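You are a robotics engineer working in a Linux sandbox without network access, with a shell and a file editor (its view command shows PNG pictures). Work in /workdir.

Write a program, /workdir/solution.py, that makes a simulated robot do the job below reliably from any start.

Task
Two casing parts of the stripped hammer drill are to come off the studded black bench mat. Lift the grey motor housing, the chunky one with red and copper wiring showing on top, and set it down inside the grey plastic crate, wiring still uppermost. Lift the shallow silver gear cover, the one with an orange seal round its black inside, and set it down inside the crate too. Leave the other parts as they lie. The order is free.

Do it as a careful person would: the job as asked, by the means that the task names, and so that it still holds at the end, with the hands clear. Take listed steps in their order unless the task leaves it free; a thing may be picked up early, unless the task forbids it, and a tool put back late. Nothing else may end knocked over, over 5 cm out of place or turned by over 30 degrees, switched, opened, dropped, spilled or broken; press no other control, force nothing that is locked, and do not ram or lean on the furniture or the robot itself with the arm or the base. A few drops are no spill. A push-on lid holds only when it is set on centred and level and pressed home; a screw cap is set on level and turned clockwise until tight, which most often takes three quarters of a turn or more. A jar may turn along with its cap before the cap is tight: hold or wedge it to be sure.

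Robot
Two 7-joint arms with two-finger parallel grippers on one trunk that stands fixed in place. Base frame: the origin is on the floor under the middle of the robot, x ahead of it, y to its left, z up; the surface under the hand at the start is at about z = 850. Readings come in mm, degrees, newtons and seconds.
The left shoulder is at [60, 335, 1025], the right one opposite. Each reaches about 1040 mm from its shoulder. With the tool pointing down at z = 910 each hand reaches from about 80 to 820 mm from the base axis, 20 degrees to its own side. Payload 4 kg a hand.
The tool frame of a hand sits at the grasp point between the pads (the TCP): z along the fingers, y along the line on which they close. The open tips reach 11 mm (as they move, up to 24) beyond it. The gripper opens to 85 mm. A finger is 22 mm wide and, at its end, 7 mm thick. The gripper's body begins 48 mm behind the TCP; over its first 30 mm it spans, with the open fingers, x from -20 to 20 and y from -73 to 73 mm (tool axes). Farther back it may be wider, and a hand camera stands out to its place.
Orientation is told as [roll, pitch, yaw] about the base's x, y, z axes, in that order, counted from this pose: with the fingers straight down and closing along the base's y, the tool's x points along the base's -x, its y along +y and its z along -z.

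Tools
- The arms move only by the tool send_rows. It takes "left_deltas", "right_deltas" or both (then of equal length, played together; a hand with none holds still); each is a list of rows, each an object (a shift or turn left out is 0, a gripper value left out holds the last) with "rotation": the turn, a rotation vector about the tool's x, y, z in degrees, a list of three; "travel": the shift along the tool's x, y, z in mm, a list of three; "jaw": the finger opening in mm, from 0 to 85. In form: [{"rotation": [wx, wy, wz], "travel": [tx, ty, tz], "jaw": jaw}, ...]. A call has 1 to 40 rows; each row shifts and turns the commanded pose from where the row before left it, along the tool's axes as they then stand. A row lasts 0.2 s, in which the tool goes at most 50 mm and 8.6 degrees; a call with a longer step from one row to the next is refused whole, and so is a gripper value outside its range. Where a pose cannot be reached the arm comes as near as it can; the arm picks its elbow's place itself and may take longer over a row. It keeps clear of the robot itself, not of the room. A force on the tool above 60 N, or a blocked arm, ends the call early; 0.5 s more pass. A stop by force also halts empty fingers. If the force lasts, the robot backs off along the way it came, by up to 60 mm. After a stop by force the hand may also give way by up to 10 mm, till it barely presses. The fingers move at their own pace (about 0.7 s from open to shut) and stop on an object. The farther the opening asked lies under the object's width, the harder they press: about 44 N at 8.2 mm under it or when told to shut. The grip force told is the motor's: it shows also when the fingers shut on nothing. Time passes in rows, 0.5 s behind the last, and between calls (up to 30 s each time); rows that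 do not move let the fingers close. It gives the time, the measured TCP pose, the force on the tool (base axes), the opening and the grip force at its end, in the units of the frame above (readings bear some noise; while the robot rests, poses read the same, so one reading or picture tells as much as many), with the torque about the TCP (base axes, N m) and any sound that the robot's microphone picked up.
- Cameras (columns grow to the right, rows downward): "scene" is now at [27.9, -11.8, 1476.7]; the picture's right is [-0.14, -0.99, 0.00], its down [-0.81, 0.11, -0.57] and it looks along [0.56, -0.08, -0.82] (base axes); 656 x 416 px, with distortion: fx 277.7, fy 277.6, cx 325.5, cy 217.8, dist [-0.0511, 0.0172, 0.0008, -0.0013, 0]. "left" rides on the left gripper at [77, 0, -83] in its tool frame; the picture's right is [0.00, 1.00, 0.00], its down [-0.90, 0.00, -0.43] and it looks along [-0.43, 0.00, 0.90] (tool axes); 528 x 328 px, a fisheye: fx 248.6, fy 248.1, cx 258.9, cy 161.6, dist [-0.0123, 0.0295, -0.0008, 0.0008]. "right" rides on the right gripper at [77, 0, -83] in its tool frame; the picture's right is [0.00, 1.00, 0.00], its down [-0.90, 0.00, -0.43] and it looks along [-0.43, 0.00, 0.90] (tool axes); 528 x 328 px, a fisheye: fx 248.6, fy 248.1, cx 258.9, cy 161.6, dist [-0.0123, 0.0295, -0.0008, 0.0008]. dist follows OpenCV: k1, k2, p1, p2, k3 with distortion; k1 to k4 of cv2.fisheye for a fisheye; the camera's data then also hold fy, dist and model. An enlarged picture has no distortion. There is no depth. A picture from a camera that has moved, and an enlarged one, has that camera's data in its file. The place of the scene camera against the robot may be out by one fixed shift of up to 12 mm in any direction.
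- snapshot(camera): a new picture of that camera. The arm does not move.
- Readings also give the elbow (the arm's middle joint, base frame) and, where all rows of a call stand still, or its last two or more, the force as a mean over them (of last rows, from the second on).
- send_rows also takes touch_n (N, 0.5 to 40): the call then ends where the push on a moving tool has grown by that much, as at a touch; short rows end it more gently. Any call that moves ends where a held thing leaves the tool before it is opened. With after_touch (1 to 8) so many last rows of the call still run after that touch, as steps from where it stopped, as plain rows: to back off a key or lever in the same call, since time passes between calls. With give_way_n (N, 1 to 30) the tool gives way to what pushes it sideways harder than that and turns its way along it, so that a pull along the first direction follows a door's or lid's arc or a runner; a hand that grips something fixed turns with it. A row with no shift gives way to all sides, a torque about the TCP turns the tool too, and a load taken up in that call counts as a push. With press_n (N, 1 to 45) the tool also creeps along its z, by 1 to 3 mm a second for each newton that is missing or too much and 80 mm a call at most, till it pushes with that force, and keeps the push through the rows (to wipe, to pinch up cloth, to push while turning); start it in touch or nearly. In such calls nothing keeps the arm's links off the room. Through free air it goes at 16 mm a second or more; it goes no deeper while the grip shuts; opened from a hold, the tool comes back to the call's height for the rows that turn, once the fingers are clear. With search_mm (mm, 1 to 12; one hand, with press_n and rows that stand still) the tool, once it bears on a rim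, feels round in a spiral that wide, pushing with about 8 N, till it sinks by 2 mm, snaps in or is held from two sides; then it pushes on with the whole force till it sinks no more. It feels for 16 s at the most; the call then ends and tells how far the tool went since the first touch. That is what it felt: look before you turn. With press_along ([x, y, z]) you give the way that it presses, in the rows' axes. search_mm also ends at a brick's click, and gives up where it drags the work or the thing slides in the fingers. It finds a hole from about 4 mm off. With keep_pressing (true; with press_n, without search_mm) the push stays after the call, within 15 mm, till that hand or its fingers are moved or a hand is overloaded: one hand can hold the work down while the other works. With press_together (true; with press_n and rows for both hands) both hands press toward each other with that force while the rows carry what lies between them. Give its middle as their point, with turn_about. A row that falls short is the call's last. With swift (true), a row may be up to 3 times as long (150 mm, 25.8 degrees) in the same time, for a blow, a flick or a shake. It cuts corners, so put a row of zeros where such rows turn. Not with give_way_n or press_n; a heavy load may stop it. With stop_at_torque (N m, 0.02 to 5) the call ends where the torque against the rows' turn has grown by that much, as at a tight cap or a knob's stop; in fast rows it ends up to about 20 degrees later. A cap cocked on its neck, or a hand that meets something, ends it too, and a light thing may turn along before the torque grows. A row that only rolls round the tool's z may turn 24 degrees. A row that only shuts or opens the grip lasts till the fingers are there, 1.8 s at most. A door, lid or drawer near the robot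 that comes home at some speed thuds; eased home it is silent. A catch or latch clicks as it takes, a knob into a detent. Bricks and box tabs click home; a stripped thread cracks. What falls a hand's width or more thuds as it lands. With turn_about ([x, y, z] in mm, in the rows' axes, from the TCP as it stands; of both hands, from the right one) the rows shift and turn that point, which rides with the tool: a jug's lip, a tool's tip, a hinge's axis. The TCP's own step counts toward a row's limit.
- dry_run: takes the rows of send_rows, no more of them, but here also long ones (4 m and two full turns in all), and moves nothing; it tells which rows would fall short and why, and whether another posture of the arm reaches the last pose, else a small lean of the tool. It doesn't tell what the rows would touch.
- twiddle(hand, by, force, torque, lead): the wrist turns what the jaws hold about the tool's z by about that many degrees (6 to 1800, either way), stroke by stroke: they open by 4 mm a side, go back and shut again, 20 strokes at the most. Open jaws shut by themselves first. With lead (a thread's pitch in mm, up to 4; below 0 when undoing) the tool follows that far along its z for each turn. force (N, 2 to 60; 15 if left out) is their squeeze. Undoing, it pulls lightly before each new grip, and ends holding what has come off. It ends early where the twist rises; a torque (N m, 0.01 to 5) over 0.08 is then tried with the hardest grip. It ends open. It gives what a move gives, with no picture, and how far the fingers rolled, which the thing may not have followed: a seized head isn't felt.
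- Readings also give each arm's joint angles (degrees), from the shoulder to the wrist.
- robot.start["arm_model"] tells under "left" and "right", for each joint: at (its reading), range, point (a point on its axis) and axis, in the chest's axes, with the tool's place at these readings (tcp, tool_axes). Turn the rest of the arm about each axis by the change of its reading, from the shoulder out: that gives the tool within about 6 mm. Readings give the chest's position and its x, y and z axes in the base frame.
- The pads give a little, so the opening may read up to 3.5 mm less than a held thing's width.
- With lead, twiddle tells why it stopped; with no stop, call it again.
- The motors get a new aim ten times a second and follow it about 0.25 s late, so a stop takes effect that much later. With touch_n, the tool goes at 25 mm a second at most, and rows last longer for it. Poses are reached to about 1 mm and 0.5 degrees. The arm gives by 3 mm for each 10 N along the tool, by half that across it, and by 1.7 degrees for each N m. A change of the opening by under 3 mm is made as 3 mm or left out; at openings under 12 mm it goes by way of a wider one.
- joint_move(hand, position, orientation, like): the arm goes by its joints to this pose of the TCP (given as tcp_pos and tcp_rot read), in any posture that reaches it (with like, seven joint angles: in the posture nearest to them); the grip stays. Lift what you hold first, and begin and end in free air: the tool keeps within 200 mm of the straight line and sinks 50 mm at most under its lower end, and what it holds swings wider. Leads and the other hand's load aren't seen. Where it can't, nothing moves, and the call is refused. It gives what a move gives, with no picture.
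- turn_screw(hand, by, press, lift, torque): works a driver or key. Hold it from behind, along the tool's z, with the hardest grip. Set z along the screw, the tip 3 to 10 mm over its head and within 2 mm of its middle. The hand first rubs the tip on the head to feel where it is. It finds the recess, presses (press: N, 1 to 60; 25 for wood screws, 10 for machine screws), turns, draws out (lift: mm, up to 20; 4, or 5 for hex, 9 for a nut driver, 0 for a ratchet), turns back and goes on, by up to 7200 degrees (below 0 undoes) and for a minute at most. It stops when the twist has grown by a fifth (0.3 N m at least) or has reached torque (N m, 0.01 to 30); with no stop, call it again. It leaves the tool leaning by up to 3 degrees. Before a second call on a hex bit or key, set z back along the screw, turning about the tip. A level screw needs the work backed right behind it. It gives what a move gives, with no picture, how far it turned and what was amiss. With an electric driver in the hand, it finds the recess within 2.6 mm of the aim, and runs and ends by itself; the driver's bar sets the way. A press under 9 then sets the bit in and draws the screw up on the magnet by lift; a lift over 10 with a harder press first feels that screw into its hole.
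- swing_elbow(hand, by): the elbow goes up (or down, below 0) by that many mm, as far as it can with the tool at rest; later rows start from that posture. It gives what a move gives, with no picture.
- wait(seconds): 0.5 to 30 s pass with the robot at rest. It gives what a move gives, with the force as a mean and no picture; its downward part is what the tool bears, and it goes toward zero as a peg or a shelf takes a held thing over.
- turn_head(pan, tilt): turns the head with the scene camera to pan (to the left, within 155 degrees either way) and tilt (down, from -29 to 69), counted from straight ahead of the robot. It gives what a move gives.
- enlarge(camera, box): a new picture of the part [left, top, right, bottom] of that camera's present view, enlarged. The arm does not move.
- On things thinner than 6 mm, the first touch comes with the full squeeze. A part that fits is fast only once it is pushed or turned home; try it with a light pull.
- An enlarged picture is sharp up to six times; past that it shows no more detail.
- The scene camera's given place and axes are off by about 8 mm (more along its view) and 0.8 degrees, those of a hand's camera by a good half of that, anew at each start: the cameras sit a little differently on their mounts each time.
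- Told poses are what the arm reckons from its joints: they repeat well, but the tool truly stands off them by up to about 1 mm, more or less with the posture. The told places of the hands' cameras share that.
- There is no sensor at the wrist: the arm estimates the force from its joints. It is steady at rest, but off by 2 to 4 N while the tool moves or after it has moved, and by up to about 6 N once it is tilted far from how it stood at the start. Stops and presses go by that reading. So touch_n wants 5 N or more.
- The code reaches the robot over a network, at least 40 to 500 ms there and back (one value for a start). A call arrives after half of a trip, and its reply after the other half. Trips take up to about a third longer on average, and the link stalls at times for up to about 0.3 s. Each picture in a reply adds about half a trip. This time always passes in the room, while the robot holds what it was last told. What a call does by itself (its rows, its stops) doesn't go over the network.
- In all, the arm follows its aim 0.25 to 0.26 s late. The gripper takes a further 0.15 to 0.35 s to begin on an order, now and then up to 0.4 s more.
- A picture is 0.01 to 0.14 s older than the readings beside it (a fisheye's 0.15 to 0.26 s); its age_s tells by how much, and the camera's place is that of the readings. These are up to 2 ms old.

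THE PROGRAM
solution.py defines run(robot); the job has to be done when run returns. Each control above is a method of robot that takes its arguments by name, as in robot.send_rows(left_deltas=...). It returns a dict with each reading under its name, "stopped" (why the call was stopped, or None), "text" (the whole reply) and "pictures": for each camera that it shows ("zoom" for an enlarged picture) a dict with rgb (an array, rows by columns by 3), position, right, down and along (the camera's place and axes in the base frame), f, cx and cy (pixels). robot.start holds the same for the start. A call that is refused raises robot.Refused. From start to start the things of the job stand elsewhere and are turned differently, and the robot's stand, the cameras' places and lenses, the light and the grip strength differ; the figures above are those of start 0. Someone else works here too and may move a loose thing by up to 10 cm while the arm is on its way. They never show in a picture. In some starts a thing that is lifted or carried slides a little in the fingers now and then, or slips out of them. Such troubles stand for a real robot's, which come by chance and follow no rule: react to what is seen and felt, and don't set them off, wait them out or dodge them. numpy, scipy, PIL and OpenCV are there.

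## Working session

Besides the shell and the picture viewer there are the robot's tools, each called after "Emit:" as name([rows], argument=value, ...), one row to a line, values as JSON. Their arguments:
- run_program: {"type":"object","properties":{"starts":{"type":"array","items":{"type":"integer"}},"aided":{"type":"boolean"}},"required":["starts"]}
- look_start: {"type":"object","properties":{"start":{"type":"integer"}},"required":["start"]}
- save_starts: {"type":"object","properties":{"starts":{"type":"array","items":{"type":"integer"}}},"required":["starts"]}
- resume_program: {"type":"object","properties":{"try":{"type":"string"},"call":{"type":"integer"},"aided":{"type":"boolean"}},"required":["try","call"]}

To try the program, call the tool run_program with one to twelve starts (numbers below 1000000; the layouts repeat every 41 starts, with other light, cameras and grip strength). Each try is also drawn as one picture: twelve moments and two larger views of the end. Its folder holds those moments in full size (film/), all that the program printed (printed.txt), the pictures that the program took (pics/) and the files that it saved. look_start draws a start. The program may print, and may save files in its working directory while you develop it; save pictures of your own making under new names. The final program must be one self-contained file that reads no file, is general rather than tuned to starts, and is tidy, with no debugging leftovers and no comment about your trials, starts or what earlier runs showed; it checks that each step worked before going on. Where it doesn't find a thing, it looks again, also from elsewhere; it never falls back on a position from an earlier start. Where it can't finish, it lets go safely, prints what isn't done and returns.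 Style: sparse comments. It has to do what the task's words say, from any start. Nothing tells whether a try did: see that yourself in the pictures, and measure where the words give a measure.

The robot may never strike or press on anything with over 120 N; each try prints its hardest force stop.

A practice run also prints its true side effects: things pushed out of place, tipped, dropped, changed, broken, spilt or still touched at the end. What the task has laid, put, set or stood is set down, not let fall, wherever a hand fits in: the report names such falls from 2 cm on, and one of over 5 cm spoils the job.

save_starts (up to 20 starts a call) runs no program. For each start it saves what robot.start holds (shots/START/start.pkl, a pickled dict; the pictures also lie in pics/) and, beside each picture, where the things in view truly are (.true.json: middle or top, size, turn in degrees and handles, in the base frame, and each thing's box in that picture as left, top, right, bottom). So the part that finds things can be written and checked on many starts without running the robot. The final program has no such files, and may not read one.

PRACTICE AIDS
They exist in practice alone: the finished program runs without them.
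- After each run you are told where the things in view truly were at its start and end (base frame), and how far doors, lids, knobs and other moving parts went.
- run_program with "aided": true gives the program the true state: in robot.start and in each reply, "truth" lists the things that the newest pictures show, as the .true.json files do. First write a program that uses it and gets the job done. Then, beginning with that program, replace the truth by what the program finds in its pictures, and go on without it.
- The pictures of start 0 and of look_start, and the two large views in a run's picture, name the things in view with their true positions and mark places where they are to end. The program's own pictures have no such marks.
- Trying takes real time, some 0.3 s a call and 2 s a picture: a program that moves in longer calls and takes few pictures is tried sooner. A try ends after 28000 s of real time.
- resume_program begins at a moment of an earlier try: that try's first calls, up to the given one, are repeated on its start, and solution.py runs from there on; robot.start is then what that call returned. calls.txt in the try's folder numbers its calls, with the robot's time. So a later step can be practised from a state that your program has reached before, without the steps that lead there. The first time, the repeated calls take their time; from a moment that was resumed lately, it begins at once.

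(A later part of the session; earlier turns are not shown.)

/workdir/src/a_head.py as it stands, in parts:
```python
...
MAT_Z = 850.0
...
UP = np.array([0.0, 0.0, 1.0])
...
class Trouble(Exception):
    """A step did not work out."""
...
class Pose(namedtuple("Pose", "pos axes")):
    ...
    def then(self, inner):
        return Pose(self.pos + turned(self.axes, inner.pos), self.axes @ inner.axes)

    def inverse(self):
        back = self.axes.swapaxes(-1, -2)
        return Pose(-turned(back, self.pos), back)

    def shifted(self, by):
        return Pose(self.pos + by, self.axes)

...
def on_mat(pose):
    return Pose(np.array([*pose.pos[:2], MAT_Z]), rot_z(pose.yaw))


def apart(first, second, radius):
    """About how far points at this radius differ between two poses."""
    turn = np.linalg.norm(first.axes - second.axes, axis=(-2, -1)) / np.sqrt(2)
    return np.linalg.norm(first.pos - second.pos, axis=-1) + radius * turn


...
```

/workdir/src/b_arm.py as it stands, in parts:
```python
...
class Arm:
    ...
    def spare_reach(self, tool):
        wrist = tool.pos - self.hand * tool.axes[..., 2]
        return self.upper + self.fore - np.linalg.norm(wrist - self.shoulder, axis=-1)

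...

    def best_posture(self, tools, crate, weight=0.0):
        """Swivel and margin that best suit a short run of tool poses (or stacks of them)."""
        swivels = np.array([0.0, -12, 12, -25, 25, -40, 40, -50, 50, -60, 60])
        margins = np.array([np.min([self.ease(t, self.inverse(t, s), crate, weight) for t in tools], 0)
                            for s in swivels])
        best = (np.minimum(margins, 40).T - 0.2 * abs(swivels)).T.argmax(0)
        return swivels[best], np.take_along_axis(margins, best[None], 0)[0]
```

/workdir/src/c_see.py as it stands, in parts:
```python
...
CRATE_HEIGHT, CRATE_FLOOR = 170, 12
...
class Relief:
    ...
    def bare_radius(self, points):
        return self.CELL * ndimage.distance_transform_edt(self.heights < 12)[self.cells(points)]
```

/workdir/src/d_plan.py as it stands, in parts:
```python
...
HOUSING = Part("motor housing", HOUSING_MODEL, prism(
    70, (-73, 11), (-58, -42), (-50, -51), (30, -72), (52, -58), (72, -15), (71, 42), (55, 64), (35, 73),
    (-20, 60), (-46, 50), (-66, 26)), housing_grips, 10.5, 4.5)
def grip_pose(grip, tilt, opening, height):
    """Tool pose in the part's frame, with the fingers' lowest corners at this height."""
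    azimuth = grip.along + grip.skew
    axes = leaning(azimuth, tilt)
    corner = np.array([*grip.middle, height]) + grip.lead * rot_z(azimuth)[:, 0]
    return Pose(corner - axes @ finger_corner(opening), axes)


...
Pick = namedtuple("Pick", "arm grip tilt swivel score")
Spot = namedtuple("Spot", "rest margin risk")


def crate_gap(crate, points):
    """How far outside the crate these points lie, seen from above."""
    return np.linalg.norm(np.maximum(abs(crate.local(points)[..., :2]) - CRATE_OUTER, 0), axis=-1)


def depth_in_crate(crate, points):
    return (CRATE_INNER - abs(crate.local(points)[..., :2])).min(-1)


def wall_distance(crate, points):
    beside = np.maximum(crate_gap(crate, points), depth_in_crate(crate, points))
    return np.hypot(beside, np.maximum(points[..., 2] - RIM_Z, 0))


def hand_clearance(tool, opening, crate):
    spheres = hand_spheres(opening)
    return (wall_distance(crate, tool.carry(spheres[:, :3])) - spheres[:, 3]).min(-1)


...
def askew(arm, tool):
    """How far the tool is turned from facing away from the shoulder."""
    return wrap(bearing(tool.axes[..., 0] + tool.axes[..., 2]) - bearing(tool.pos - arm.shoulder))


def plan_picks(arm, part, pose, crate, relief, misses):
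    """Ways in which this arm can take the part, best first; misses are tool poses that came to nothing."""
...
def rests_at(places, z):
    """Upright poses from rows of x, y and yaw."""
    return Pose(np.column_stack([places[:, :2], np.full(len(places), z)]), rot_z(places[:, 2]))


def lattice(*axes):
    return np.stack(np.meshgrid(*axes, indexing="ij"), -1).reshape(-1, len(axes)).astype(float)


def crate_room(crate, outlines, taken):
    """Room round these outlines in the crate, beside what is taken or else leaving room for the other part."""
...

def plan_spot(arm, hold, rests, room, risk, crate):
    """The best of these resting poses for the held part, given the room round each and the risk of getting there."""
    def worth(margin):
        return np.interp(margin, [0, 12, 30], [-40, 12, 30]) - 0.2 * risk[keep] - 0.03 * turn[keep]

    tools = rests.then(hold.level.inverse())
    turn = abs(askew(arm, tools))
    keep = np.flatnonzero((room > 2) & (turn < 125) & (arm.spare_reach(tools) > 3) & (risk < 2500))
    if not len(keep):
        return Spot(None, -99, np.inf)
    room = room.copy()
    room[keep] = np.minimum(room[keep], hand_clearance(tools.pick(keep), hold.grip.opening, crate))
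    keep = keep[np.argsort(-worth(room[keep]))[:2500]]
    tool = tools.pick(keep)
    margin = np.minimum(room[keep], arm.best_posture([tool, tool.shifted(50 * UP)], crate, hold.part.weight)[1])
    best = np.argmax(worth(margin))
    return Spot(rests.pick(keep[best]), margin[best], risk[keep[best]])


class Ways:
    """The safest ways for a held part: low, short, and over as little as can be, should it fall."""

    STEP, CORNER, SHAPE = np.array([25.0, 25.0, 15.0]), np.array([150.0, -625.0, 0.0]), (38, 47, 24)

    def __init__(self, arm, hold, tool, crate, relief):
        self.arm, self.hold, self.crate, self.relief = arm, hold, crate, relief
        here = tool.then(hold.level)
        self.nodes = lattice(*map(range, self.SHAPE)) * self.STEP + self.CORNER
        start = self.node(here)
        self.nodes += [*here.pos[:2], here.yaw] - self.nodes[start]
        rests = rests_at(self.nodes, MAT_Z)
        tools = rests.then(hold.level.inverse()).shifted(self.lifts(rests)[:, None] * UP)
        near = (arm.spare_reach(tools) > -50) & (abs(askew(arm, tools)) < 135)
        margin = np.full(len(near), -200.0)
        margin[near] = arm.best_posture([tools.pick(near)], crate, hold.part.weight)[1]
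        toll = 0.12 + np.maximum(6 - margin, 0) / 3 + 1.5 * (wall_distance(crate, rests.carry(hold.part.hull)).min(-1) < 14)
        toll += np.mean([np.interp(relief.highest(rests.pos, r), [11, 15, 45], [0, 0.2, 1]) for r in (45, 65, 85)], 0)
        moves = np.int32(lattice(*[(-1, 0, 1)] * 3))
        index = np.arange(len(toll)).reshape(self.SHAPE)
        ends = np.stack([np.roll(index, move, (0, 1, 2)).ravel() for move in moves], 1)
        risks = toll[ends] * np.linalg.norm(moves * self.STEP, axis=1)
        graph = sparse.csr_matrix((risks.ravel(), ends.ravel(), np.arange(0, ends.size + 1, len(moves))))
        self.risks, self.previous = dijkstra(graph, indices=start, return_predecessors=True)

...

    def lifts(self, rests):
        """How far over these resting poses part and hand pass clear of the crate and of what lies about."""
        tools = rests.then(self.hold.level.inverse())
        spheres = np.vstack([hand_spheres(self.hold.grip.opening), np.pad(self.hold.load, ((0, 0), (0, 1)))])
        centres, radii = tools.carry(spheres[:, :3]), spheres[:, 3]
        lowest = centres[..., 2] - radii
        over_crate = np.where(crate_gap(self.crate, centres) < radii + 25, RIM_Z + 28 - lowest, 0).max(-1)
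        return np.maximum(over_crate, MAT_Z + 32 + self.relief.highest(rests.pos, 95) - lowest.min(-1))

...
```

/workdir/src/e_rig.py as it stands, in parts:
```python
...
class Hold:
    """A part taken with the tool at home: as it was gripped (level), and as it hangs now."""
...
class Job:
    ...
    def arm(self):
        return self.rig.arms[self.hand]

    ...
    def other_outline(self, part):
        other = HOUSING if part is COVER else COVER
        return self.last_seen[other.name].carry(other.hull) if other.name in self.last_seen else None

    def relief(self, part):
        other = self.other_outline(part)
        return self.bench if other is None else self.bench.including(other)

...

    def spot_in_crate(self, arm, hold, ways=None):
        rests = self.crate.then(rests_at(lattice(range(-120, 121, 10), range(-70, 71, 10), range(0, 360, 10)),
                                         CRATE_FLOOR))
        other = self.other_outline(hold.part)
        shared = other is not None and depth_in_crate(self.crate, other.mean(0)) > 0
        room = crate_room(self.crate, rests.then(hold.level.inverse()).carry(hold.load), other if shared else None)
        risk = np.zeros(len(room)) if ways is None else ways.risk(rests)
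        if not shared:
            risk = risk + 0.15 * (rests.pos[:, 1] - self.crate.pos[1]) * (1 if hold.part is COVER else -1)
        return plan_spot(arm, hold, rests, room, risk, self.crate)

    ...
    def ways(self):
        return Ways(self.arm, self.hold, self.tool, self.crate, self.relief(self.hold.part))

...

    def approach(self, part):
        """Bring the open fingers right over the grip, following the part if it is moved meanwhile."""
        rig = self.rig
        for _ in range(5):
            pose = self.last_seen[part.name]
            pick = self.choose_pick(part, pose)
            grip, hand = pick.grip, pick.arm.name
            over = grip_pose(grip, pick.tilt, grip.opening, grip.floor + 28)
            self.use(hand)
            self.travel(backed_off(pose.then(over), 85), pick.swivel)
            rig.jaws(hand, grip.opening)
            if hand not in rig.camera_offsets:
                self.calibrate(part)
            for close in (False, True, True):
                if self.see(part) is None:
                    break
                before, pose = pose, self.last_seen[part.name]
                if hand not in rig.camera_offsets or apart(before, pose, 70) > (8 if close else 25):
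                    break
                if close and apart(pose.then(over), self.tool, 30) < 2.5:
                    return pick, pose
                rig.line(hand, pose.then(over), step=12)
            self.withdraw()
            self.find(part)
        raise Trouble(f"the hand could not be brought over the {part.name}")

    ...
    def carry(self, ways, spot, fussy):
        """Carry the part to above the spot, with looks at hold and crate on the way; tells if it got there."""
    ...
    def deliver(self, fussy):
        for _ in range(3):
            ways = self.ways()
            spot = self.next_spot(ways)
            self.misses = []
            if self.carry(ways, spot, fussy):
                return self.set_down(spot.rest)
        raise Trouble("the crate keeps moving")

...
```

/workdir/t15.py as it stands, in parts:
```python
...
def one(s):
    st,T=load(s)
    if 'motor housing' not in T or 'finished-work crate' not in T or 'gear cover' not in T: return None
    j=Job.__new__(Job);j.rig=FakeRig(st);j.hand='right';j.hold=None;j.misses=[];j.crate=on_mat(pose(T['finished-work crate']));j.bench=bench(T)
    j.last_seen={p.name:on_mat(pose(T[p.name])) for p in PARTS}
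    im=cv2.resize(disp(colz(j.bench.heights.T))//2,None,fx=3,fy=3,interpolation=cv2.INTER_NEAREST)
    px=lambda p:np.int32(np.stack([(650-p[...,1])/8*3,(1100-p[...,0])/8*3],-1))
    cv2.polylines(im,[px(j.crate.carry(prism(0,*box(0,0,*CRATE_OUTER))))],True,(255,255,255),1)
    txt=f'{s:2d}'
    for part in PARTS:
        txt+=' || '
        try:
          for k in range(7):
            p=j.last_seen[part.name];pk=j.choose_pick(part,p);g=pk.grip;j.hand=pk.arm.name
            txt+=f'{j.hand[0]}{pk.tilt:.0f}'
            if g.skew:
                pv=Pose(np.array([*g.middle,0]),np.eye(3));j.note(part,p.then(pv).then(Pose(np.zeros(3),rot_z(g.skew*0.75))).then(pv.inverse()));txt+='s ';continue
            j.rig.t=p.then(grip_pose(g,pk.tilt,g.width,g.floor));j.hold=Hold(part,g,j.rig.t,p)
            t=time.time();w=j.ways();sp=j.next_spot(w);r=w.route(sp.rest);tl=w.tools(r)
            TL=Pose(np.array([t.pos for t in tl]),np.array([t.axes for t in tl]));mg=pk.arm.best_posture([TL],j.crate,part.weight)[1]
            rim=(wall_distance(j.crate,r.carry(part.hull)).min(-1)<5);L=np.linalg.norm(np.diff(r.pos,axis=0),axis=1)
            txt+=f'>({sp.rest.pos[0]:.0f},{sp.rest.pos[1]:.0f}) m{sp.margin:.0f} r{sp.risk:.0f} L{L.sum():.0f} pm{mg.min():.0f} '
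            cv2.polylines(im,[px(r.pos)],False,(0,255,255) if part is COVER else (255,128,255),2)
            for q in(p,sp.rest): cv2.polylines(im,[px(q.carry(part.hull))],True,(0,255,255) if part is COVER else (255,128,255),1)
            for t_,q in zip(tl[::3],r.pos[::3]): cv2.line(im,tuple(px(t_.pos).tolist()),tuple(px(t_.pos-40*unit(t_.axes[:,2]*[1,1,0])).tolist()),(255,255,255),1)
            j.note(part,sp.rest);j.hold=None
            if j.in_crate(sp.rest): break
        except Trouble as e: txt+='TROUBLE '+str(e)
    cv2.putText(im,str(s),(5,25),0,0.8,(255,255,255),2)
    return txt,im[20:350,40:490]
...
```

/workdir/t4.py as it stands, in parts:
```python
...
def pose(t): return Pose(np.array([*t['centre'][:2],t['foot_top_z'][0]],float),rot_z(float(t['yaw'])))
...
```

View /workdir/v/a.png

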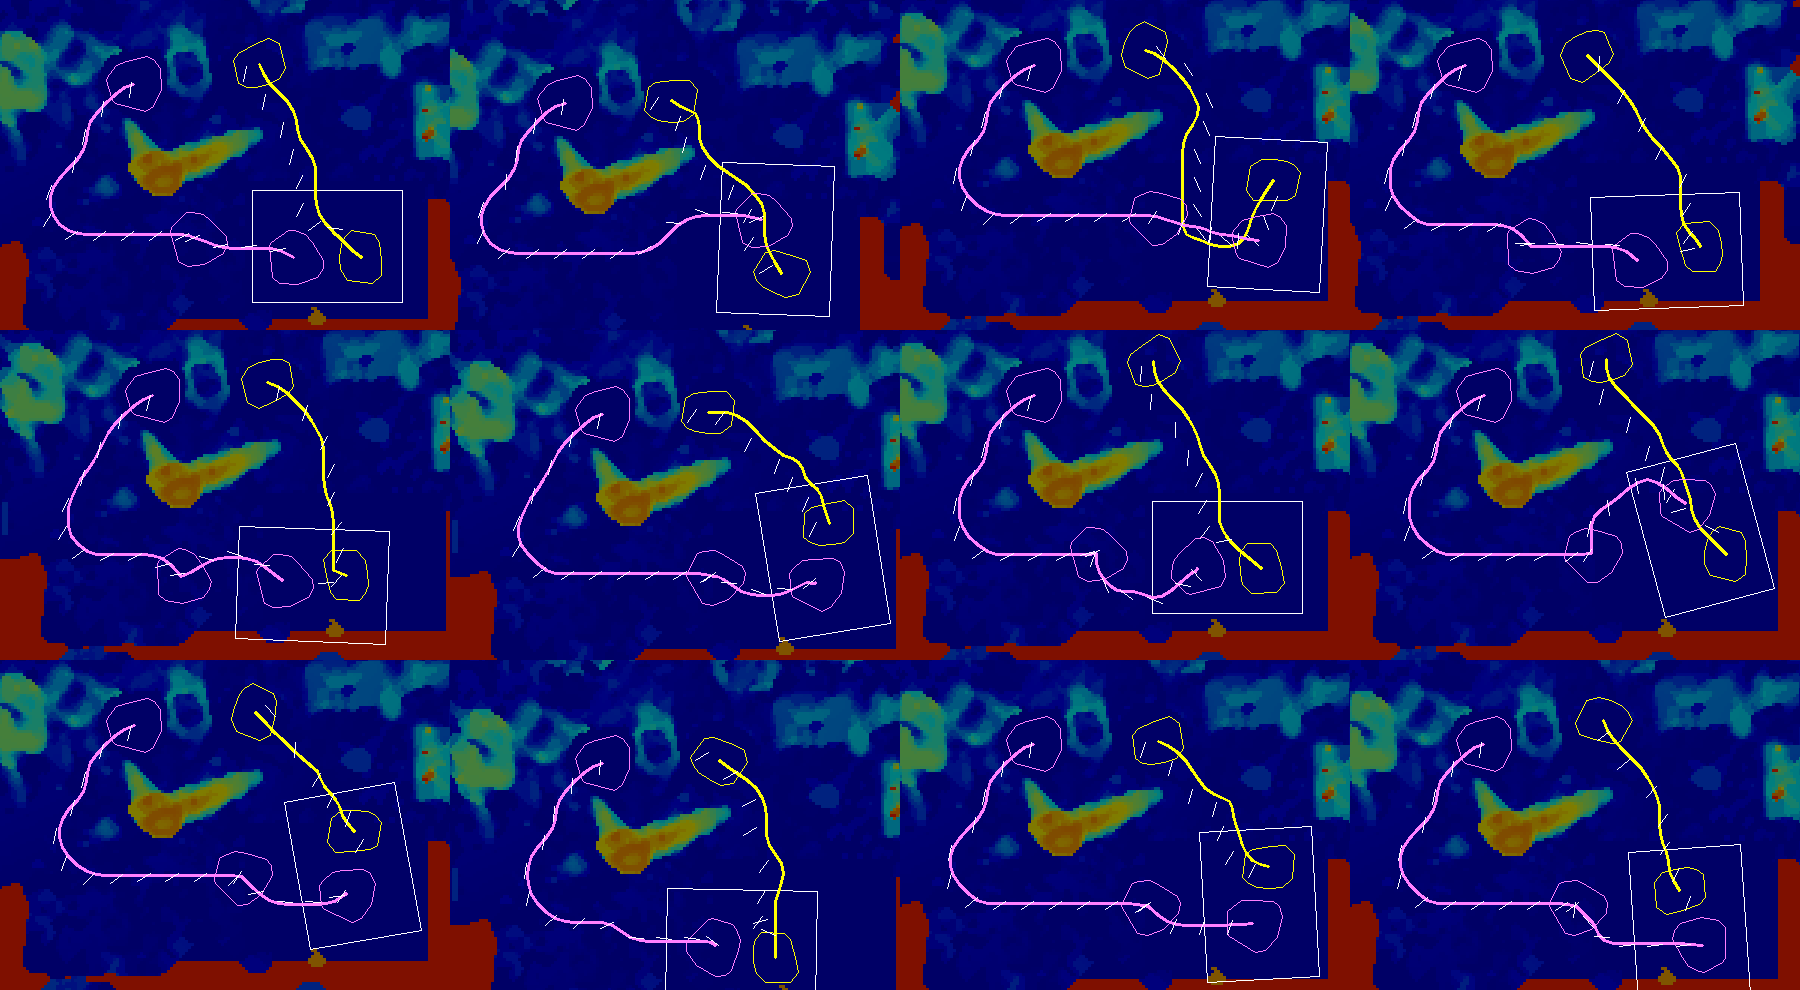

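```bash
cd /workdir && cat > ed.py <<'E'
def sub(path,old,new):
    s=open(path).read();assert s.count(old)==1,(path,old,s.count(old));open(path,'w').write(s.replace(old,new))
A,C,B,D,E='src/a_head.py','src/c_see.py','src/b_arm.py','src/d_plan.py','src/e_rig.py'
E
python - <<'X'
from ed import *
sub(D,'''        toll = 0.12 + np.maximum(6 - margin, 0) / 3 + 1.5 * (wall_distance(crate, rests.carry(hold.part.hull)).min(-1) < 14)
''','''        outlines = rests.carry(hold.part.hull)
        off_rim = np.maximum(crate_gap(crate, outlines).min(-1), depth_in_crate(crate, outlines).min(-1))
        toll = 0.12 + np.maximum(6 - margin, 0) / 3 + np.interp(off_rim, [0, 25], [1.5, 0])
''')
sub(D,'arm.best_posture([tools.pick(near)], crate, hold.part.weight)[1]','arm.best_posture([tools.pick(near)], crate, hold.part.weight, (0, -30, 30, -55, 55))[1]')
sub(D,'MAT_Z + 32 + self.relief','MAT_Z + 38 + self.relief')
sub(B,'''    def best_posture(self, tools, crate, weight=0.0):''','''    def best_posture(self, tools, crate, weight=0.0, swivels=(0, -12, 12, -25, 25, -40, 40, -50, 50, -60, 60)):''')
sub(B,'''        swivels = np.array([0.0, -12, 12, -25, 25, -40, 40, -50, 50, -60, 60])
''','''        swivels = np.array(swivels, float)
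''')
s=open(E).read()
a=s.index('    def spot_in_crate');b=s.index('    def approach')
s=s[:a]+'''    def ways(self, arm, hold, tool):
        return Ways(arm, hold, tool, self.crate, self.relief(hold.part))

    def spot_in_crate(self, ways):
        hold, other = ways.hold, self.other_outline(ways.hold.part)
        rests = self.crate.then(rests_at(lattice(range(-120, 121, 10), range(-70, 71, 10), range(0, 360, 10)),
                                         CRATE_FLOOR))
        shared = other is not None and depth_in_crate(self.crate, other.mean(0)) > 0
        room = crate_room(self.crate, rests.then(hold.level.inverse()).carry(hold.load), other if shared else None)
        return ways.best_spot(rests, room, 0 if shared or other is None else -0.15 * abs(rests.pos - other[0])[:, 1])

    def spot_on_mat(self, ways, urge):
        """A bare place where the part can be taken anew; urge draws it toward the crate."""
        rests = rests_at(lattice(range(290, 900, 20), range(-500, 450, 20), range(0, 360, 15)), MAT_Z)
        room = np.minimum(ways.relief.bare_radius(rests.pos), crate_gap(self.crate, rests.pos) - 25) - 90
        return ways.best_spot(rests, room, urge * np.linalg.norm(rests.pos - self.crate.pos, axis=1))

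    def next_spot(self, ways):
        """The place in the crate, or one on the way there if a new grip from there will do better."""
        hold, spot = ways.hold, self.spot_in_crate(ways)
        if spot.margin < 22 or (hold.part is HOUSING and 180 - hold.home.tilt > 31):
            halfway = self.spot_on_mat(ways, 1.0)
            if halfway.risk < spot.risk and apart(halfway.rest, hold.home.then(hold.level), 100) > 150:
                return halfway._replace(risk=halfway.risk + 330)
        return spot

    def nearest_spot(self, ways):
        home = on_mat(ways.hold.home.then(ways.hold.level))
        spot = self.spot_on_mat(ways, 0.1)
        return spot if spot.risk < 3 * ways.risk(home) else Spot(home, 0, 0)

    # ---- taking a part

    def choose_pick(self, part, pose):
        """The pick that is easiest to make and then to bring into the crate."""
        def worth(pick):
            grip = pick.grip._replace(skew=0)
            hold = Hold(part, grip, pose.then(grip_pose(grip, pick.tilt, grip.width, grip.floor)), pose)
            spot = self.next_spot(self.ways(pick.arm, hold, hold.home))
            return pick.score + min(spot.margin, 25) - 0.2 * min(spot.risk, 2000) + 8 * (pick.arm is self.arm)

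        picks = [pick for arm in self.rig.arms.values()
                 for pick in plan_picks(arm, part, pose, self.crate, self.relief(part), self.misses)[:1]]
        if not picks:
            raise Trouble(f"the {part.name} is out of reach")
        return max(picks, key=worth) if len(picks) > 1 else picks[0]

'''+s[b:]
open(E,'w').write(s)
sub(E,'''            ways = self.ways()
            spot = self.next_spot(ways)
            self.misses = []
''','''            ways = self.ways(self.arm, self.hold, self.tool)
            spot = self.next_spot(ways)
            if spot is NO_SPOT:
                raise Trouble(f"this grip finds no room for the {self.hold.part.name} in the crate")
            self.misses = []
''')
sub(E,'''                ways = self.ways()
''','''                ways = self.ways(self.arm, self.hold, self.tool)
''')
s=open(D).read()
a=s.index('def plan_spot');b=s.index('class Ways')
s=s[:a]+s[b:]
s=s.replace('''Spot = namedtuple("Spot", "rest margin risk")
''','''Spot = namedtuple("Spot", "rest margin risk")
NO_SPOT = Spot(None, 0, np.inf)
''')
s=s.replace('''    def lifts(self, rests):''','''    def best_spot(self, rests, room, dislike):
        """The best of these resting poses, given the room round each and what else speaks against it."""
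        def worth(margin):
            return np.interp(margin, [0, 12, 30], [-40, 12, 30]) - against[keep]

        tools, risk = rests.then(self.hold.level.inverse()), self.risk(rests)
        turn = abs(askew(self.arm, tools))
        against = 0.2 * (risk + dislike) + 0.03 * turn
        keep = np.flatnonzero((room > 4) & (turn < 125) & (self.arm.spare_reach(tools) > 3) & (risk < 2000))
        if not len(keep):
            return NO_SPOT
        room = np.minimum(room[keep], hand_clearance(tools.pick(keep), self.hold.grip.opening, self.crate))
        order = np.argsort(-worth(room))[:2500]
        keep, tool = keep[order], tools.pick(keep[order])
        ease = self.arm.best_posture([tool, tool.shifted(50 * UP)], self.crate, self.hold.part.weight)[1]
        margin = np.minimum(room[order], ease)
        best = np.argmax(np.where(margin > 4, worth(margin), -np.inf))
        return Spot(rests.pick(keep[best]), margin[best], risk[keep[best]]) if margin[best] > 4 else NO_SPOT

    def lifts(self, rests):''')
open(D,'w').write(s)
s=open('t15.py').read().replace("w=j.ways();","w=j.ways(pk.arm,j.hold,j.rig.t);");open('t15.py','w').write(s)
X
sh mk.sh; sed -i 's/Pool(4)/Pool(2)/' t15.py; time OMP_NUM_THREADS=1 python t15.py
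```

```text
 0 || l44s r34s r36>(360,-420) m28 r314 L614 pm17  || l42>(410,20) m31 r531 L842 pm20 l10>(360,-240) m22 r298 L276 pm15 
 1 || r44>(470,-420) m29 r315 L594 pm11  || l54>(450,20) m33 r533 L816 pm15 r10>(440,-260) m30 r314 L286 pm13 
 2 || r22s r26>(498,-358) m31 r320 L489 pm28  || l26>(339,-313) m34 r512 L1234 pm15 
 3 || r18s r22>(310,-420) m27 r314 L567 pm27  || l28>(340,-260) m30 r502 L1133 pm23 
 4 || r36s r36>(497,-378) m23 r299 L471 pm23  || l42>(390,-60) m30 r539 L932 pm13 r10>(344,-339) m31 r314 L295 pm32 
 5 || r40s r40>(565,-442) m31 r343 L536 pm11  || l54>(470,-140) m31 r552 L951 pm10 r10>(406,-423) m34 r308 L301 pm31 
 6 || r30s r26s r28>(360,-420) m31 r321 L611 pm23  || l42>(410,20) m30 r531 L842 pm20 l10>(360,-240) m22 r298 L276 pm15 
 7 || r34s r36>(333,-433) m28 r323 L695 pm23  || l40>(390,0) m28 r534 L922 pm26 r10>(383,-273) m32 r312 L280 pm24 
 8 || l52s r38s r38>(399,-391) m33 r323 L637 pm16  || l54>(390,60) m33 r533 L846 pm16 l10>(353,-223) m32 r304 L293 pm24 
 9 || r46s r42s r42>(543,-397) m25 r301 L513 pm11  || l54>(470,-80) m30 r545 L891 pm10 r10>(388,-389) m33 r313 L360 pm34 
10 || l44>(488,-356) m27 r310 L543 pm5  || l40>(390,-40) m30 r540 L962 pm16 r10>(322,-319) m32 r316 L298 pm31 
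11 || l48>(434,-356) m30 r305 L522 pm3  || l42>(390,-60) m30 r539 L932 pm13 r10>(286,-386) m28 r377 L387 pm34 
12 || r16>(350,-470) m32 r309 L563 pm26  || l30>(320,-320) m30 r505 L1109 pm17 
13 || r36s r38>(393,-381) m33 r316 L630 pm25  || l54>(390,60) m33 r526 L791 pm12 l10>(379,-210) m32 r300 L272 pm22 
14 || r20>(410,-470) m33 r311 L567 pm27  || l46>(410,-20) m31 r532 L782 pm16 r10>(410,-300) m30 r314 L280 pm26 
15 || r34>(531,-468) m31 r321 L498 pm13  || l46>(390,-160) m31 r549 L977 pm8 r10>(373,-432) m32 r318 L280 pm38 
16 || r34s r36>(299,-445) m28 r327 L694 pm19  || l42>(370,0) m36 r532 L877 pm25 l10>(313,-256) m16 r298 L272 pm11 
17 || r42s r44>(519,-309) m22 r301 L488 pm13  || l40>(450,0) m34 r535 L916 pm12 l10>(337,-259) m15 r315 L345 pm13 
18 || r24>(310,-420) m28 r316 L613 pm14  || l28>(340,-260) m30 r502 L1133 pm23 
19 || r44s r44>(410,-420) m27 r320 L650 pm5  || l54>(450,20) m33 r533 L816 pm15 r10>(460,-260) m32 r311 L285 pm13 
21 || r36s r36>(360,-420) m31 r320 L621 pm22  || l28>(320,-270) m34 r501 L1147 pm23 
22 || r26>(360,-420) m31 r314 L601 pm24  || l42>(410,20) m30 r531 L842 pm20 l10>(360,-240) m22 r298 L276 pm15 
23 || r34>(360,-420) m31 r329 L630 pm25  || l42>(410,20) m31 r531 L842 pm20 l10>(360,-240) m22 r298 L276 pm14 
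24 || r48s r54>(613,-416) m15 r337 L464 pm3  || l54>(450,-100) m30 r545 L936 pm15 r10>(450,-387) m35 r312 L295 pm32 
25 || r20s l34>(630,-220) m22 r358 L220 pm17 l18>(320,-190) m28 r280 L321 pm13  || l26>(310,-340) m25 r726 L1266 pm15 
26 || r18s l38>(690,-220) m19 r356 L208 pm11 r10>(420,-370) m31 r285 L357 pm46  || l40>(390,80) m36 r525 L842 pm26 l10>(380,-200) m32 r300 L281 pm28 
27 || r30>(520,-369) m30 r299 L441 pm25  || l42>(450,-60) m30 r540 L928 pm9 r10>(373,-321) m31 r319 L310 pm61 
28 || r28>(406,-443) m33 r320 L633 pm24  || l40>(390,0) m30 r534 L922 pm26 r10>(393,-273) m31 r311 L277 pm25 
29 || l44s r22s r36s r34>(410,-420) m31 r314 L600 pm16  || l54>(450,20) m33 r533 L816 pm15 r10>(460,-260) m34 r311 L285 pm13 
30 || r34>(483,-411) m29 r326 L512 pm27  || l42>(450,-80) m29 r543 L949 pm9 r10>(341,-333) m30 r329 L327 pm57 
31 || r42>(589,-401) m30 r317 L441 pm10  || l54>(470,-100) m32 r546 L911 pm11 r10>(423,-380) m32 r320 L323 pm35 
32 || r34>(400,-420) m33 r310 L583 pm22  || l42>(410,20) m31 r531 L842 pm20 l10>(360,-240) m22 r298 L276 pm15 
33 || r16>(410,-470) m33 r305 L534 pm32  || l46>(410,-20) m31 r532 L782 pm16 r10>(410,-300) m30 r314 L280 pm26 
34 || r42>(360,-420) m28 r315 L625 pm14  || l42>(410,20) m30 r531 L842 pm20 l10>(360,-240) m22 r298 L276 pm15 
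35 || l32s l40s l40>(252,-323) m28 r327 L587 pm11  || l30>(285,-164) m34 r489 L968 pm17 
36 || r50s r50s r48>(790,-260) m22 r356 L223 pm14 r22>(496,-346) m30 r276 L318 pm26  || l54>(430,-40) m32 r540 L879 pm15 r10>(336,-351) m30 r356 L350 pm31 
37 || r38s r38>(406,-381) m33 r314 L573 pm25  || l54>(390,60) m33 r526 L791 pm12 l10>(357,-223) m31 r303 L291 pm22 
38 || r34>(495,-440) m24 r322 L509 pm22  || l42>(390,-120) m30 r545 L992 pm13 r10>(343,-398) m31 r313 L294 pm33 
39 || r36s r36>(360,-420) m28 r317 L613 pm21  || l42>(410,20) m30 r531 L842 pm20 l10>(360,-240) m22 r298 L276 pm15 
real	5m1.497s
user	6m13.218s
sys	0m36.289s
```

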